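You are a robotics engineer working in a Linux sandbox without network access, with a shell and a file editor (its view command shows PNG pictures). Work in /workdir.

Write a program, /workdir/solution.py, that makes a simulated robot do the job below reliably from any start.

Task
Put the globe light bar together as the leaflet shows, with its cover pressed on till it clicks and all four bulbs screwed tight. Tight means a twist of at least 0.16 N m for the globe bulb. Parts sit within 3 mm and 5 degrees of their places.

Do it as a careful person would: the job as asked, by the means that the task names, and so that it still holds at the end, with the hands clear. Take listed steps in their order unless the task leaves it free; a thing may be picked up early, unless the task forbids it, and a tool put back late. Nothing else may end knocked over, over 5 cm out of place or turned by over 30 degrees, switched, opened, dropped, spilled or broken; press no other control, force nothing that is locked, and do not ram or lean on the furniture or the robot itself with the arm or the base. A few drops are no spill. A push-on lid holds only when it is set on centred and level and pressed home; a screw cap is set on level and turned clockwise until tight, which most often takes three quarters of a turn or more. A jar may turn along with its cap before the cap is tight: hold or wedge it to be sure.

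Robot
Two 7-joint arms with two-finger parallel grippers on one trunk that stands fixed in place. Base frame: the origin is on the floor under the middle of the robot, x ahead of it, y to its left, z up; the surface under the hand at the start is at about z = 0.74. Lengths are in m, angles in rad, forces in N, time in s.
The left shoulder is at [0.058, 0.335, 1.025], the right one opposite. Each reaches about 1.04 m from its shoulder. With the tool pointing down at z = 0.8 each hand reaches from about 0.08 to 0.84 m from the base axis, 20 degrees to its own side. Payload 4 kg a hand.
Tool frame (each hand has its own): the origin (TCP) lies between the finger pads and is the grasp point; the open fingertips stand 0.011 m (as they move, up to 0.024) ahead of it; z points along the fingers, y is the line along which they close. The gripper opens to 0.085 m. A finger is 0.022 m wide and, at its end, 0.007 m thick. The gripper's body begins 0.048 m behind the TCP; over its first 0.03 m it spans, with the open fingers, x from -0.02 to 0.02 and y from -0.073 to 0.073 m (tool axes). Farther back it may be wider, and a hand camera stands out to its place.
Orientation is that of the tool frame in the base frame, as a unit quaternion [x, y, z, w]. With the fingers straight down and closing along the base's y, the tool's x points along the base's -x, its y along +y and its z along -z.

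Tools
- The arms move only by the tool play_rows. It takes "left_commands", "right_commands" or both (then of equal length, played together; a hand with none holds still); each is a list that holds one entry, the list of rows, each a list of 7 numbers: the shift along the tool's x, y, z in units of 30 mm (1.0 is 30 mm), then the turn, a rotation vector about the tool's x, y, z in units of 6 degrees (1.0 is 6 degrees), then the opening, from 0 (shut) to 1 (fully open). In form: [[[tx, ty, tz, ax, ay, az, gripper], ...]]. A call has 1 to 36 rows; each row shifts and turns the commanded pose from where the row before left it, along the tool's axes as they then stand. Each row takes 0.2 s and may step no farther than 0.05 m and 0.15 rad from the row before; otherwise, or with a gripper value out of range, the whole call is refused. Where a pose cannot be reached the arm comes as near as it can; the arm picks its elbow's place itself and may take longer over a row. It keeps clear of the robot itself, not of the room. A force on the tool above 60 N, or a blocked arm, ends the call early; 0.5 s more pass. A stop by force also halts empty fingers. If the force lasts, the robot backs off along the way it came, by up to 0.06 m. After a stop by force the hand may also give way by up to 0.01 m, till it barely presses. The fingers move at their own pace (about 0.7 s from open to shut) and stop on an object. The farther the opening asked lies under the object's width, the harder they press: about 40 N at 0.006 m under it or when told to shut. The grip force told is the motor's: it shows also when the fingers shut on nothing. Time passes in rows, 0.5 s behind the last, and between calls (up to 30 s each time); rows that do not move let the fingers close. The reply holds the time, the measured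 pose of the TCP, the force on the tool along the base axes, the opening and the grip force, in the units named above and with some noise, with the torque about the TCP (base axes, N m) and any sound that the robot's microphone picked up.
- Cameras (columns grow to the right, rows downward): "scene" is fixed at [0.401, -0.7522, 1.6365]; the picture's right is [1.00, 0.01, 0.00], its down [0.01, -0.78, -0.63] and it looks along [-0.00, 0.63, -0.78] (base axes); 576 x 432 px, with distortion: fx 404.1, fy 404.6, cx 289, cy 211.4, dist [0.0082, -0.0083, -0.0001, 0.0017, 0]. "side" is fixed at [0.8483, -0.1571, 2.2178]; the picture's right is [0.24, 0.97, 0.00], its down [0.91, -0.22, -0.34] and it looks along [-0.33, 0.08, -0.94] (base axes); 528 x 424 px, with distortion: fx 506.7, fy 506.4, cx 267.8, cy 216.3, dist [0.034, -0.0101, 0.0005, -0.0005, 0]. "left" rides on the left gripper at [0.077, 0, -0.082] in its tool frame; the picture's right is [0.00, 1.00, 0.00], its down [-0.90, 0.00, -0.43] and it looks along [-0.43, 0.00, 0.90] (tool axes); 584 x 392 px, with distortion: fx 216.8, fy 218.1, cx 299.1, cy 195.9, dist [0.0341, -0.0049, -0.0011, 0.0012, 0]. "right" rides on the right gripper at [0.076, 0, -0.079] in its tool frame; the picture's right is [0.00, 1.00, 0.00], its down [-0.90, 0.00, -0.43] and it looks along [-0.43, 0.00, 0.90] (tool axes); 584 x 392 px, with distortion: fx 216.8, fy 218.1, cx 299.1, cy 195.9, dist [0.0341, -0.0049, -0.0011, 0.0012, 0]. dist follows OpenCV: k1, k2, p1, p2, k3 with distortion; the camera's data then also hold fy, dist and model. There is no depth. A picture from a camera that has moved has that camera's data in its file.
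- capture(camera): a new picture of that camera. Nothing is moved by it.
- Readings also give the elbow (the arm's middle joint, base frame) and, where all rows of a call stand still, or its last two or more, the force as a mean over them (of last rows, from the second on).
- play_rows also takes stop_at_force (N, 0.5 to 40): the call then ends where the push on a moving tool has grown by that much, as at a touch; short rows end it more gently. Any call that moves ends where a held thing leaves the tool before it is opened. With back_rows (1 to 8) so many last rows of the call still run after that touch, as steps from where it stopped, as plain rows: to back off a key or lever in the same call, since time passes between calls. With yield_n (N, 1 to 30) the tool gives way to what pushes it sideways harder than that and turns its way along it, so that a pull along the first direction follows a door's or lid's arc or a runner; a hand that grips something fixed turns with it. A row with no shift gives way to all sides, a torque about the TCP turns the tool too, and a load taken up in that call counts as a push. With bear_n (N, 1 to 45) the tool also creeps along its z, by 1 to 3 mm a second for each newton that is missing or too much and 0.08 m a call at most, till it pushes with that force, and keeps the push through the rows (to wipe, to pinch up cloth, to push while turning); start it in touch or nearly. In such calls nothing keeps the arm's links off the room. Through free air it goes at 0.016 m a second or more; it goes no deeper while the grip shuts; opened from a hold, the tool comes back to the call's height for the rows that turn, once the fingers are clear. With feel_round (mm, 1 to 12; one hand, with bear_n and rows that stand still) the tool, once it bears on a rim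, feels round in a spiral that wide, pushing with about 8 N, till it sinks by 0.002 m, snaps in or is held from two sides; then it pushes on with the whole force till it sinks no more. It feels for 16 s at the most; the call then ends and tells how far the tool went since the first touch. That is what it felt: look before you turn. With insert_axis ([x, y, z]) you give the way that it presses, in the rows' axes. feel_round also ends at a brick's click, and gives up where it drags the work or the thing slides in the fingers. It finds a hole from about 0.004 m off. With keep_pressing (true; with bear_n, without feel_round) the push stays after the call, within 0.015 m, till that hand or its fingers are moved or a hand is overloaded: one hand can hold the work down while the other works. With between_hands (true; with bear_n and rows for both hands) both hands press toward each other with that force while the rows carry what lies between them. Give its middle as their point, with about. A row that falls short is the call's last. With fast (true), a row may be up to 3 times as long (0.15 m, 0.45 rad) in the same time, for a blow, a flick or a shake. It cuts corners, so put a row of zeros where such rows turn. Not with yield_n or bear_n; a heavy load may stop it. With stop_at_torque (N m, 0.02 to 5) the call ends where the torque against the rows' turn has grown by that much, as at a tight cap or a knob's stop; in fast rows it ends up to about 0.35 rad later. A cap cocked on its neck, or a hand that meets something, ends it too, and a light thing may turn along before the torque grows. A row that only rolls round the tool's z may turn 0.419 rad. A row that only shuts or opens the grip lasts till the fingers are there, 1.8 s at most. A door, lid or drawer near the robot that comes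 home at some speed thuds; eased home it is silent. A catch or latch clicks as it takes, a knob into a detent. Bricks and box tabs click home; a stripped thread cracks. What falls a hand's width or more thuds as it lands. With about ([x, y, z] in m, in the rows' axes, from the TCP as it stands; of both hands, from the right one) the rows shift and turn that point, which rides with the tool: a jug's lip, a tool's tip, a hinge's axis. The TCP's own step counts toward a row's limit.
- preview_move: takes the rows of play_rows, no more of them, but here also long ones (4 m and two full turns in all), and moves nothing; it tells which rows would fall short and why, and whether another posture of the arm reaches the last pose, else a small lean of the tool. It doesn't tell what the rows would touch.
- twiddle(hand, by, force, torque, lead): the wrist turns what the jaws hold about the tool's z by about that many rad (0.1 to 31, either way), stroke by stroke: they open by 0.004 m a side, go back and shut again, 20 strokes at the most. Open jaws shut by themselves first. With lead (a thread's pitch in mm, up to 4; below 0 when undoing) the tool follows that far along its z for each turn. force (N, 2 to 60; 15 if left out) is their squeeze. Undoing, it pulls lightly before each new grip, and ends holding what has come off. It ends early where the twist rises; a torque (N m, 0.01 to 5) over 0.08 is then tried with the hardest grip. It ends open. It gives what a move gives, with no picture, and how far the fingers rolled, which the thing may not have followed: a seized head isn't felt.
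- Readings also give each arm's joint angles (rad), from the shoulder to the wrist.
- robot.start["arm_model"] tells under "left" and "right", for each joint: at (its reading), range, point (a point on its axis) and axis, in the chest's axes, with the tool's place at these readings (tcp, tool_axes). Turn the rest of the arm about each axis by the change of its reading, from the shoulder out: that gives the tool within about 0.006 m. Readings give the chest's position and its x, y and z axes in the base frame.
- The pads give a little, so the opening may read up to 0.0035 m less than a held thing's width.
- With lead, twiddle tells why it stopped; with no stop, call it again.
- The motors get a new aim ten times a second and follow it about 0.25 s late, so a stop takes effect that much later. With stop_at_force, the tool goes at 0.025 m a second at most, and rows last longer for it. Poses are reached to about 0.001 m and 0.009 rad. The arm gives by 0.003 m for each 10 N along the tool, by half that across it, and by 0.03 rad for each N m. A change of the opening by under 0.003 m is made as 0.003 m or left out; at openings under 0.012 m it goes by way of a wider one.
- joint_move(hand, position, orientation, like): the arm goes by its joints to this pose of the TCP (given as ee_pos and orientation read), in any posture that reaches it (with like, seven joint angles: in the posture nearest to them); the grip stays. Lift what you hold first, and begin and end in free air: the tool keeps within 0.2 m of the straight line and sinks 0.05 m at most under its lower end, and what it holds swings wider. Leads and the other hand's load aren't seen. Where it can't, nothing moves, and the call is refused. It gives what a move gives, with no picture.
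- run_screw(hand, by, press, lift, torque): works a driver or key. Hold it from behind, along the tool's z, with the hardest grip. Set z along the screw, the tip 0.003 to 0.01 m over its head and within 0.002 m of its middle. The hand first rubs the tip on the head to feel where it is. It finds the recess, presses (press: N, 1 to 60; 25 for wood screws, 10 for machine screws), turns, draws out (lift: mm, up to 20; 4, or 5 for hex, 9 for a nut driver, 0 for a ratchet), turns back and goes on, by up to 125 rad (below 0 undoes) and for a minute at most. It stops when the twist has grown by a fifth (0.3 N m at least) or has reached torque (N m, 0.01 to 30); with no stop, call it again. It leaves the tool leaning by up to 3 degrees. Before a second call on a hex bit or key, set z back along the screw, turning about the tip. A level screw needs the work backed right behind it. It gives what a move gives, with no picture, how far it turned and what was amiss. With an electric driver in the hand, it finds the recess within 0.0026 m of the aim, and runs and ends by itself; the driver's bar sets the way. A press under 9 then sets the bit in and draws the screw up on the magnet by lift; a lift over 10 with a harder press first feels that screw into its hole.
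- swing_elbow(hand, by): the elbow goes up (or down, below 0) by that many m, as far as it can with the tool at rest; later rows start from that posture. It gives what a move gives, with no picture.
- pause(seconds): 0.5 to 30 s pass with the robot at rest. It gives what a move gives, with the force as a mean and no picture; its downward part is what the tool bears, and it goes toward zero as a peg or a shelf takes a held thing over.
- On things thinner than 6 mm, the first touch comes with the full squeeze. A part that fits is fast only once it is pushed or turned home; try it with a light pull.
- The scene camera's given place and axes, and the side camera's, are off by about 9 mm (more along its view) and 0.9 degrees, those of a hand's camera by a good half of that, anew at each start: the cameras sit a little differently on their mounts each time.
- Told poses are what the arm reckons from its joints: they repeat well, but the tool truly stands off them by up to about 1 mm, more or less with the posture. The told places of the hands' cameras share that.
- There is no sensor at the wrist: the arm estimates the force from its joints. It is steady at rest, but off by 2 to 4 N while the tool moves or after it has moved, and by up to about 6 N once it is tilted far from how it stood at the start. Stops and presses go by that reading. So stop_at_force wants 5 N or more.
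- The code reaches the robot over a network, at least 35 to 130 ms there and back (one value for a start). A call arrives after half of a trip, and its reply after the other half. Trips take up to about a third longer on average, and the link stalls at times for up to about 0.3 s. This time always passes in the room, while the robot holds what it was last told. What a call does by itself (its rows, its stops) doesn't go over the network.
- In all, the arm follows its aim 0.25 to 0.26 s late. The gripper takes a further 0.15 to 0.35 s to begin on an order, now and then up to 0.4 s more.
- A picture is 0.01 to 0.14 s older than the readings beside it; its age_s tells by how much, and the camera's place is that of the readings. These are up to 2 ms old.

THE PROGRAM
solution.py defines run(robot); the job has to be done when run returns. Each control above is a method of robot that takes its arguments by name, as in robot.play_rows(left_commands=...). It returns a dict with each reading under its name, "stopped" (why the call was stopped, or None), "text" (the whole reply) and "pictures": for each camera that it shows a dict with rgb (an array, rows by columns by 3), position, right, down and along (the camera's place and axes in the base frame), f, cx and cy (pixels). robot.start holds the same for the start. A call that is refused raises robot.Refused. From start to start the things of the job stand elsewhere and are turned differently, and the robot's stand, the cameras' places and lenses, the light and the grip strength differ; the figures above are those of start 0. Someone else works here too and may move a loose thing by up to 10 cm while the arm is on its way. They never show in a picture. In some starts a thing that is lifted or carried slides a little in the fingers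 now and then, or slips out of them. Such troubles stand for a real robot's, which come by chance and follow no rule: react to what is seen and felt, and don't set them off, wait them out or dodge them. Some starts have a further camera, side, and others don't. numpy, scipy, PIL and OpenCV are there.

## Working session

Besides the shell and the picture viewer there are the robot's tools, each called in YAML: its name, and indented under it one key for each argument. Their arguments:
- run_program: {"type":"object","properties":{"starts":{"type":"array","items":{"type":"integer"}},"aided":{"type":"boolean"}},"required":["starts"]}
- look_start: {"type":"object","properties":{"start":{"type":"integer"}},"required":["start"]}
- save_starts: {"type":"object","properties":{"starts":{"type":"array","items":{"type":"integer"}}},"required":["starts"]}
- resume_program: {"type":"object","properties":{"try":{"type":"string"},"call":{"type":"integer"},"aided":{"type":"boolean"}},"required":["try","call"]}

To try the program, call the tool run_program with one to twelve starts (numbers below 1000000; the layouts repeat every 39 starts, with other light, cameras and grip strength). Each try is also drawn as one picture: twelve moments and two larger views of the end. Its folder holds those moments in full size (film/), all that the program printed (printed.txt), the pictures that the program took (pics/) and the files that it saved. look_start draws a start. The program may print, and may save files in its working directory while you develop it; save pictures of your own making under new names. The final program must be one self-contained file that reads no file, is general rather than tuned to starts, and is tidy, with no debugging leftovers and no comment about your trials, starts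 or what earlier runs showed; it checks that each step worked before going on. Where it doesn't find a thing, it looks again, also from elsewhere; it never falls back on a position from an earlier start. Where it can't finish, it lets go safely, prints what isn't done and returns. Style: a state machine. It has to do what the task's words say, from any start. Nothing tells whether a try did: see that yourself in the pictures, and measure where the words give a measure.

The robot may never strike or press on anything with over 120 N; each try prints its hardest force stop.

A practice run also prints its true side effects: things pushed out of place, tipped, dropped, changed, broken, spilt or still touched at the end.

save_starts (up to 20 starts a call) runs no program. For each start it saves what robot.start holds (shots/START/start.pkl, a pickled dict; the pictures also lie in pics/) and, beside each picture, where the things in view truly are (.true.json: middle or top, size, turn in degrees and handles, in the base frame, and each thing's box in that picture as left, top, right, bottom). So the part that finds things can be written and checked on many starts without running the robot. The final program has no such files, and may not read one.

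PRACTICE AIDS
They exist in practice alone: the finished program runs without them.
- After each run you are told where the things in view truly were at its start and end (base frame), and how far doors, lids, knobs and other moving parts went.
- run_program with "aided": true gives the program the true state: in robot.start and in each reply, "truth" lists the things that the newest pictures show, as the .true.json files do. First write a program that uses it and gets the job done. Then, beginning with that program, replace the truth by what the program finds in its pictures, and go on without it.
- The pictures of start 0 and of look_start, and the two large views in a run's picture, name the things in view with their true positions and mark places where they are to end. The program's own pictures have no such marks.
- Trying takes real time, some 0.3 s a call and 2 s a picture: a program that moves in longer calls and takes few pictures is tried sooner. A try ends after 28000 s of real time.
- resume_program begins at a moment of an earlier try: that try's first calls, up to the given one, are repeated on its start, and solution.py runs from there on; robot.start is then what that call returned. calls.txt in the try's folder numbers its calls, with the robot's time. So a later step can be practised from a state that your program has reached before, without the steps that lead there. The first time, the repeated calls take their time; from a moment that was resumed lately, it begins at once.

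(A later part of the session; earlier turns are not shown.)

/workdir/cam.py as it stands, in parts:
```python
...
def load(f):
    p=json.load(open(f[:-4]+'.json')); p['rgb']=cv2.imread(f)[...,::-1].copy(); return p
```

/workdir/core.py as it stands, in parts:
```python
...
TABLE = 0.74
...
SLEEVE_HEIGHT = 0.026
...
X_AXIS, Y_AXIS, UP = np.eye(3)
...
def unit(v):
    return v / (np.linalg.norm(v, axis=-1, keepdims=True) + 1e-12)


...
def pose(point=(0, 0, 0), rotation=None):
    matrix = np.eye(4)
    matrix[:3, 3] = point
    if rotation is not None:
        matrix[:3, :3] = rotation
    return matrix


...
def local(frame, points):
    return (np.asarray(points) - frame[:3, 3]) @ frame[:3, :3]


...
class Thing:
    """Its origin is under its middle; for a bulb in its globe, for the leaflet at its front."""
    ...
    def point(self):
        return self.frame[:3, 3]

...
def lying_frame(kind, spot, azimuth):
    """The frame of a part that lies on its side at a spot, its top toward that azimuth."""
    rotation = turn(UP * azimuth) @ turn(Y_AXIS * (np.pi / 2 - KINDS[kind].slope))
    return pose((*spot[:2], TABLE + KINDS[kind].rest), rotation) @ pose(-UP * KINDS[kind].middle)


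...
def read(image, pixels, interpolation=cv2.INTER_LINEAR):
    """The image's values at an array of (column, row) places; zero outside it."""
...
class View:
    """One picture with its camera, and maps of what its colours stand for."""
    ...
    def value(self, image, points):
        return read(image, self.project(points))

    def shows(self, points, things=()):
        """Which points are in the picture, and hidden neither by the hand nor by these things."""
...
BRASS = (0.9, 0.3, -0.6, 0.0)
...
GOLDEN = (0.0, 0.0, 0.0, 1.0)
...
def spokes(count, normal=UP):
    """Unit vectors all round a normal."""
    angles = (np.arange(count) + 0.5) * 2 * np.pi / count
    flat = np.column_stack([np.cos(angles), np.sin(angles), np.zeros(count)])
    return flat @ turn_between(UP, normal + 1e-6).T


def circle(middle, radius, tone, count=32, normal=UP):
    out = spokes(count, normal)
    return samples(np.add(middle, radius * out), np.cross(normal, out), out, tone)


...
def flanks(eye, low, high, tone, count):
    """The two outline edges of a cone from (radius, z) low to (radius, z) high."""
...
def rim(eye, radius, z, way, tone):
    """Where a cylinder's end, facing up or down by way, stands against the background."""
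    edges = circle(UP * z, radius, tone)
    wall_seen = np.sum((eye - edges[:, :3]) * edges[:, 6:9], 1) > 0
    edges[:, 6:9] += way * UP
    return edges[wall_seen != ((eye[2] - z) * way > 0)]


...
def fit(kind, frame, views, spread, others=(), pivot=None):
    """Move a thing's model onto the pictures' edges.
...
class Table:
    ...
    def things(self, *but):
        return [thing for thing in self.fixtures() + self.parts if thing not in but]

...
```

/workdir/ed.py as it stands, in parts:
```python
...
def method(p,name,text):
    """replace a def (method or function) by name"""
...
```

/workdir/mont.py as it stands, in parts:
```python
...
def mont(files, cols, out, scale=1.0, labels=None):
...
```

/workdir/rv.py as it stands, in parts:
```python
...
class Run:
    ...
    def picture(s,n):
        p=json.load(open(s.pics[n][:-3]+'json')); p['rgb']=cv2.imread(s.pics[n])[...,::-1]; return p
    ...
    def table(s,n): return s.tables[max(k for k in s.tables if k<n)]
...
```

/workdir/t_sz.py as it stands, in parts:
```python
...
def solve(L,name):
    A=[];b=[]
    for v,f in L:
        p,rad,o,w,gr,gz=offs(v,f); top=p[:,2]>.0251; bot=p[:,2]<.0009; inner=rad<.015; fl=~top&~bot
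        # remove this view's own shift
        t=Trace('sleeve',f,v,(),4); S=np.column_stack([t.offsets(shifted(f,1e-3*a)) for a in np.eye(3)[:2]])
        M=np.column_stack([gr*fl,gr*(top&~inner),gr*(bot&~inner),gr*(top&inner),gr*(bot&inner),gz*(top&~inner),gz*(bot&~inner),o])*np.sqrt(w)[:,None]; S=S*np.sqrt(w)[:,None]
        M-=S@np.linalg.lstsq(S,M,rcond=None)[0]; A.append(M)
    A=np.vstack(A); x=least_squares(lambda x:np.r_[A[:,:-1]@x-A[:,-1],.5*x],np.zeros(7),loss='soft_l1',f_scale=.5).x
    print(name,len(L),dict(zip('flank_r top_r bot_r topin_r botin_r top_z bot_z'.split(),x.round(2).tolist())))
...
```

View /workdir/v/m2.png

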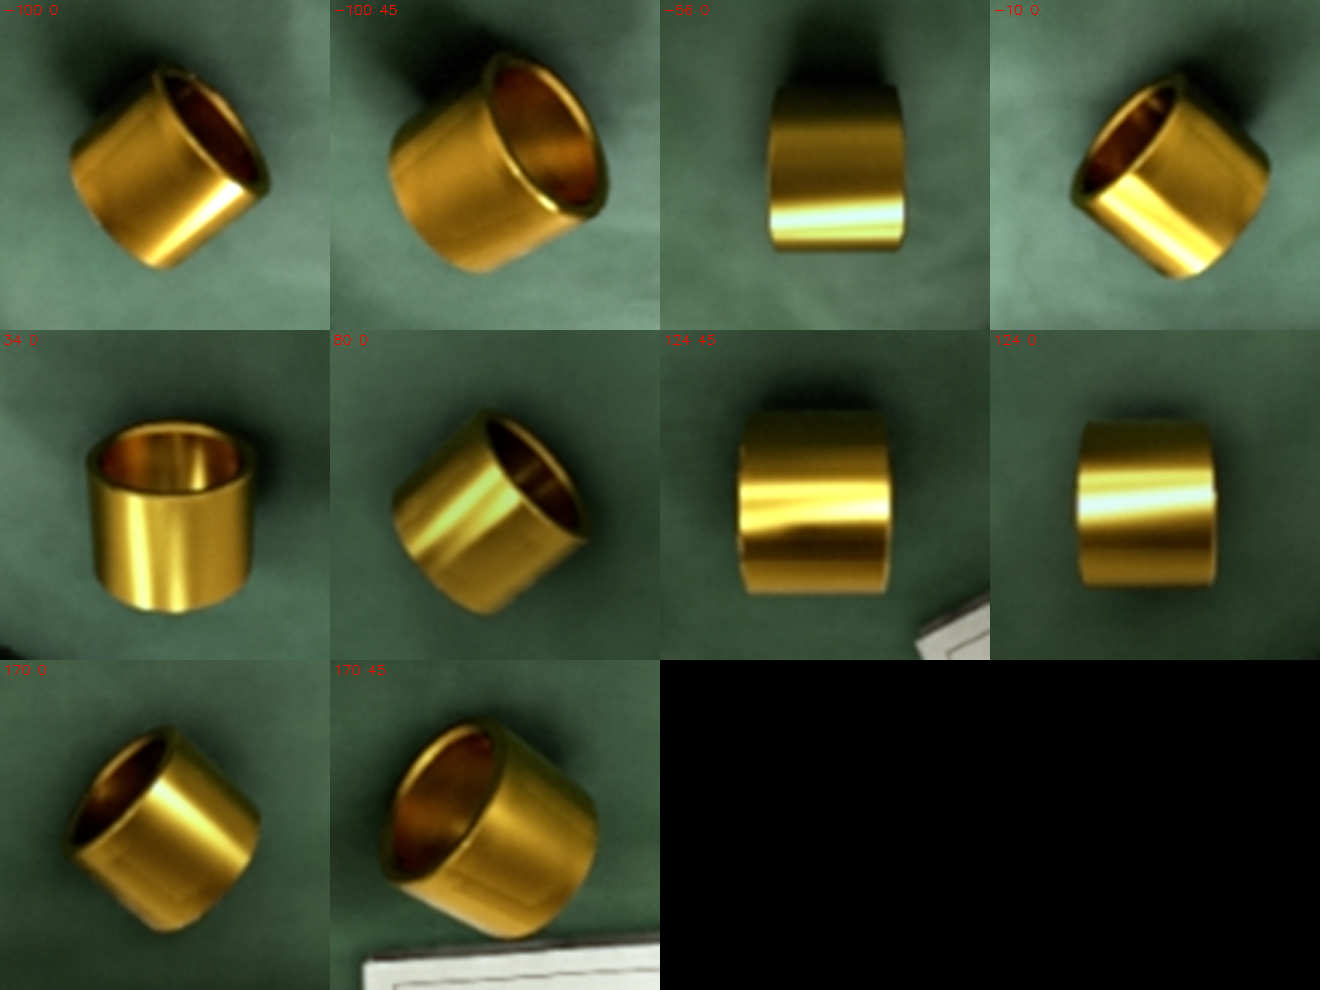

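```bash
cd /workdir && cat > t_sz2.py <<'E'
exec(open('t_sz.py').read().split("r=Run('016_start11')")[0])
r=Run('016_start11'); M=[v[1] for v in r.looks.values() if v[0]=='right' and v[1] is not None][0]
f=lying_frame('sleeve',(.745,-.148),np.radians(-146)); V=[]
for p in sorted(glob.glob('runs/018_start11/pics/*right.png'))[-10:]:
    pic=json.load(open(p[:-3]+'json')); pic['rgb']=cv2.imread(p)[...,::-1]; v=View(pic,M,None); v.tool=pose((0,0,0)); V.append(v)
g=fit('sleeve',f,V,(.001,.001,.001,0,0,.05),(),pose(Thing('sleeve',f).middle)); print(g.quality,Thing('sleeve',g.frame).middle,np.degrees(np.arctan2(g.frame[1,2],g.frame[0,2]))); f=g.frame
side=[unit(local(f,v.eye)-UP*.013)[2] for v in V]; print(np.round(side,2))
solve([(v,f) for v,s in zip(V,side) if s>.15],'from top'); solve([(v,f) for v,s in zip(V,side) if s<-.15],'from bottom'); solve([(v,f) for v,s in zip(V,side) if abs(s)<.15],'side')
ims=[]
for v,s in zip(V,side):
    if abs(s)<.15:
        X,Y=np.meshgrid(np.linspace(-.006,.032,380),np.linspace(-.022,.022,440)); a=unit(np.cross(f[:3,2],v.eye-f[:3,3]))
        im=v.value(v.image,f[:3,3]+X[...,None]*f[:3,2]+Y[...,None]*a); ims.append((255*np.clip(im/255,0,1)**.5).astype(np.uint8)[...,::-1].copy())
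mont(ims,3,'v/m2.png',1,['']*3)
E
python3 t_sz2.py
```

```text
0.46522840106128815 [ 0.74449931 -0.14991971  0.75873655] -146.46497696272914
[ 0.54  0.37 -0.   -0.37 -0.51 -0.36  0.01 -0.    0.55  0.38]
from top 4 {'flank_r': -0.42, 'top_r': -0.06, 'bot_r': -0.13, 'topin_r': 0.65, 'botin_r': -0.0, 'top_z': 0.84, 'bot_z': 0.59}
from bottom 3 {'flank_r': -0.5, 'top_r': -0.69, 'bot_r': -1.01, 'topin_r': -0.0, 'botin_r': 0.0, 'top_z': 0.86, 'bot_z': -0.88}
side 3 {'flank_r': -0.26, 'top_r': -0.93, 'bot_r': -1.05, 'topin_r': 0.0, 'botin_r': -0.0, 'top_z': 0.59, 'bot_z': -0.59}
```

View /workdir/v/m2.png

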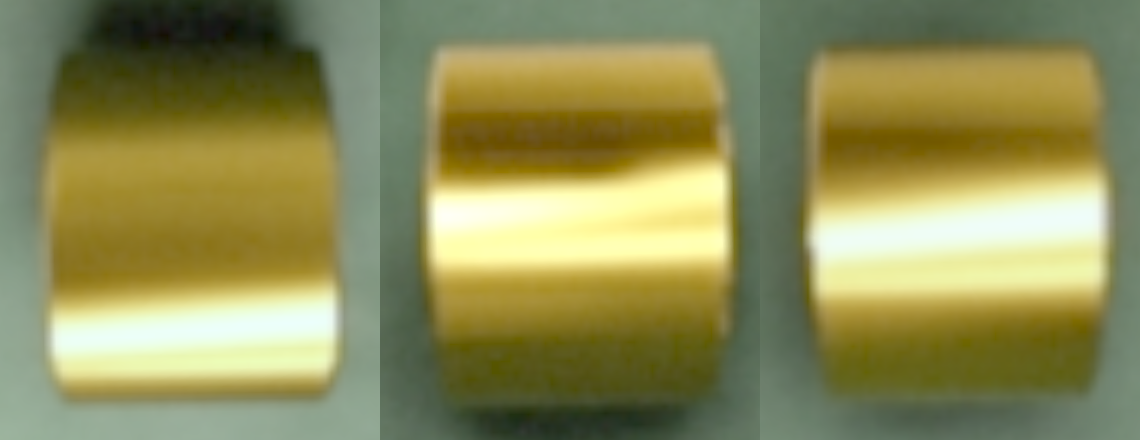

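```bash
cd /workdir && cp core.py core16.py && cat > e6.py <<'E'
from ed import *
method('20_fit.py','sleeve_outline','''
def sleeve_outline(eye):
    """Both its ends are alike. From a steep angle its face shows, and the far end of its bore."""
    way, near, far = (1, SLEEVE_HEIGHT, 0.0) if eye[2] > SLEEVE_HEIGHT / 2 else (-1, 0.0, SLEEVE_HEIGHT)
    parts = [flanks(eye, (0.0177, 0.001), (0.0177, 0.025), GOLDEN, 6),
             rim(eye, 0.0177, near, way, GOLDEN), rim(eye, 0.0173, far, -way, GOLDEN)]
    if way * unit(eye - UP * near)[2] > 0.6:
        face, bore = circle(UP * near, 0.0178, BRASS), circle(UP * far, 0.0146, np.negative(GOLDEN))
        through = bore[:, :3] + (eye - bore[:, :3]) * (near - far) / (eye[2] - far)
        parts += [face[face[:, 6:9] @ eye > 0.018], bore[np.hypot(through[:, 0], through[:, 1]) < 0.013],
                  circle(UP * (near - way * 0.0006), 0.0142, np.negative(BRASS))]
    return parts
''')
E
python3 e6.py; python3 build.py; sed -i 's/top=p\[:,2\]>.0251/top=p[:,2]>.0251/' t_sz.py; python3 t_sz.py; python3 t_top.py | tail -1; python3 t_h2.py sleeve | grep -v "dx\|dz\|pitch\|firm-t"
cat > t_up.py <<'E'
# upright sleeves and holders: detection in all views against truth
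from rv import *
import importlib
from t_top import table_at
NAME={'holder':'porcelain lampholder','sleeve':'brass sleeve','bulb':'globe bulb'}
for M in [importlib.import_module(m) for m in sys.argv[2:]]:
    E=[];kind=sys.argv[1]
    for d in sorted(glob.glob('runs/016*')):
        r=Run(d)
        for n in list(r.looks)[::2]:
            if n<33 or r.table(n)[0] not in('reach','check','look_round'): continue
            T=r.extra[n]; T=T['things'] if isinstance(T,dict) else T; v=None
            for x in T:
                if x['name']!=NAME[kind] or x['tilt']>3 or x['centre'][2]>.763: continue
                c=np.array(x['centre'])
                if np.linalg.norm(r.looks[n][2][:3,3]-c)>.25: continue
                v=v or M.View(r.picture(n),*r.looks[n][1:4]); o=[t for t in r.things(n) if np.linalg.norm(t.point[:2]-c[:2])>.02]
                if not v.shows(c+.012*spokes(4),o).all(): continue
                f=M.fit(kind,pose((*(c[:2]+(.001,-.001)),TABLE)),[v],(.002,.002,0,0,0,0),o)
                E.append((np.linalg.norm(v.eye-c),f.quality,1e3*np.linalg.norm(f.frame[:2,3]-c[:2])))
    E=np.array(E)
    for lo,hi in((0,.2),(.2,.5)):
        e=E[(E[:,0]>lo)&(E[:,0]<hi)]; print(M.__name__,hi,len(e),'q',np.percentile(e[:,1],[0,5,25,50,75]).round(2),'err',np.percentile(e[:,2],[50,75,95,100]).round(1))
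E
cat src_016/*.py > core_old.py; python3 t_up.py sleeve core_old core
```

```text
lying 17 {'flank_r': 0.01, 'top_r': -1.11, 'bot_r': -0.59, 'topin_r': 0.0, 'botin_r': -0.0, 'top_z': 0.39, 'bot_z': -0.39}
near 40 {'flank_r': 0.06, 'top_r': 0.31, 'bot_r': -0.33, 'topin_r': 0.04, 'botin_r': 0.96, 'top_z': 1.13, 'bot_z': 1.09}
far 40 {'flank_r': 0.24, 'top_r': 0.43, 'bot_r': -0.34, 'topin_r': -0.21, 'botin_r': 0.42, 'top_z': 0.47, 'bot_z': 1.1}
016_start11 0.5s 238 d0.28 []; 240 d0.29 ['0.3 az-139']; 243 d0.29 ['3.0 az-153']; 245 d0.25 []; 247 d0.34 ['1.6 az-152']; 277 d0.40 ['1.8 az-138']; 284 d0.29 ['2.4 az-141']; 288 d0.44 ['3.0 az-139']; 290 d0.45 []; 296 d0.31 ['1.3 az-139']; 298 d0.33 ['2.7 az-141']; 300 d0.27 ['3.3 az-149']; 324 d0.38 ['2.4 az-153']; 326 d0.32 ['3.3 az-153']; 330 d0.26 ['3.1 az-143']; 336 d0.45 ['2.9 az-139']; 338 d0.44 ['1.9 az-154']; 343 d0.26 ['2.0 az-142']; 347 d0.27 ['2.6 az-151']; 354 d0.54 []; 373 d0.25 ['3.2 az-143']; 375 d0.35 ['1.7 az-141']; 377 d0.31 ['1.7 az-152']; 379 d0.51 []; 389 d0.27 ['2.2 az-150']; 395 d0.36 ['2.8 az-154']; 418 d0.41 ['2.4 az-140']; 420 d0.29 ['2.9 az-139']; 422 d0.38 ['1.4 az134']; 424 d0.26 ['1.9 az-142']
sleeve old 80
   q firm          [0.34 0.59 0.68 0.72 0.75 0.8  0.86]
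   gain unslid     [-0.    0.01  0.01  0.03  0.04  0.09  0.38]
   gain slid       [0.09 0.18 0.26 0.38 0.49 0.57 0.6 ]
   q slid          [0.55 0.61 0.71 0.74 0.78 0.82 0.86]
   tip diff        [0.01 0.04 0.13 0.35 0.57 1.17 3.17]
   slid-truth      [0.19 0.27 0.83 1.35 2.17 3.1  4.73]
   tilt err firm   [-4.74 -0.91  0.06  0.13  0.19  0.39  0.58]
   tilt err slid   [-1.91 -0.69  0.29  0.68  0.95  1.54  1.72]
sleeve new 80
   q firm          [0.36 0.61 0.72 0.75 0.79 0.84 0.89]
   gain unslid     [-0.    0.    0.01  0.02  0.03  0.09  0.36]
   gain slid       [0.09 0.16 0.26 0.42 0.52 0.61 0.65]
   q slid          [0.57 0.66 0.74 0.77 0.8  0.83 0.89]
   tip diff        [0.01 0.03 0.14 0.24 0.38 1.07 1.96]
   slid-truth      [0.26 0.52 0.82 1.28 1.92 2.82 5.19]
   tilt err firm   [-4.72 -0.96  0.07  0.14  0.22  0.42  0.6 ]
   tilt err slid   [-1.17 -0.28  0.27  0.47  0.76  1.19  1.47]
core_old 0.2 39 q [0.66 0.7  0.76 0.78 0.81] err [1.  1.7 2.4 3. ]
core_old 0.5 61 q [0.66 0.71 0.76 0.79 0.81] err [1.2 1.9 2.6 3.3]
core 0.2 39 q [0.48 0.56 0.61 0.65 0.69] err [0.9 1.7 2.3 3. ]
core 0.5 61 q [0.5  0.57 0.61 0.65 0.69] err [1.2 1.8 2.9 3.4]
```

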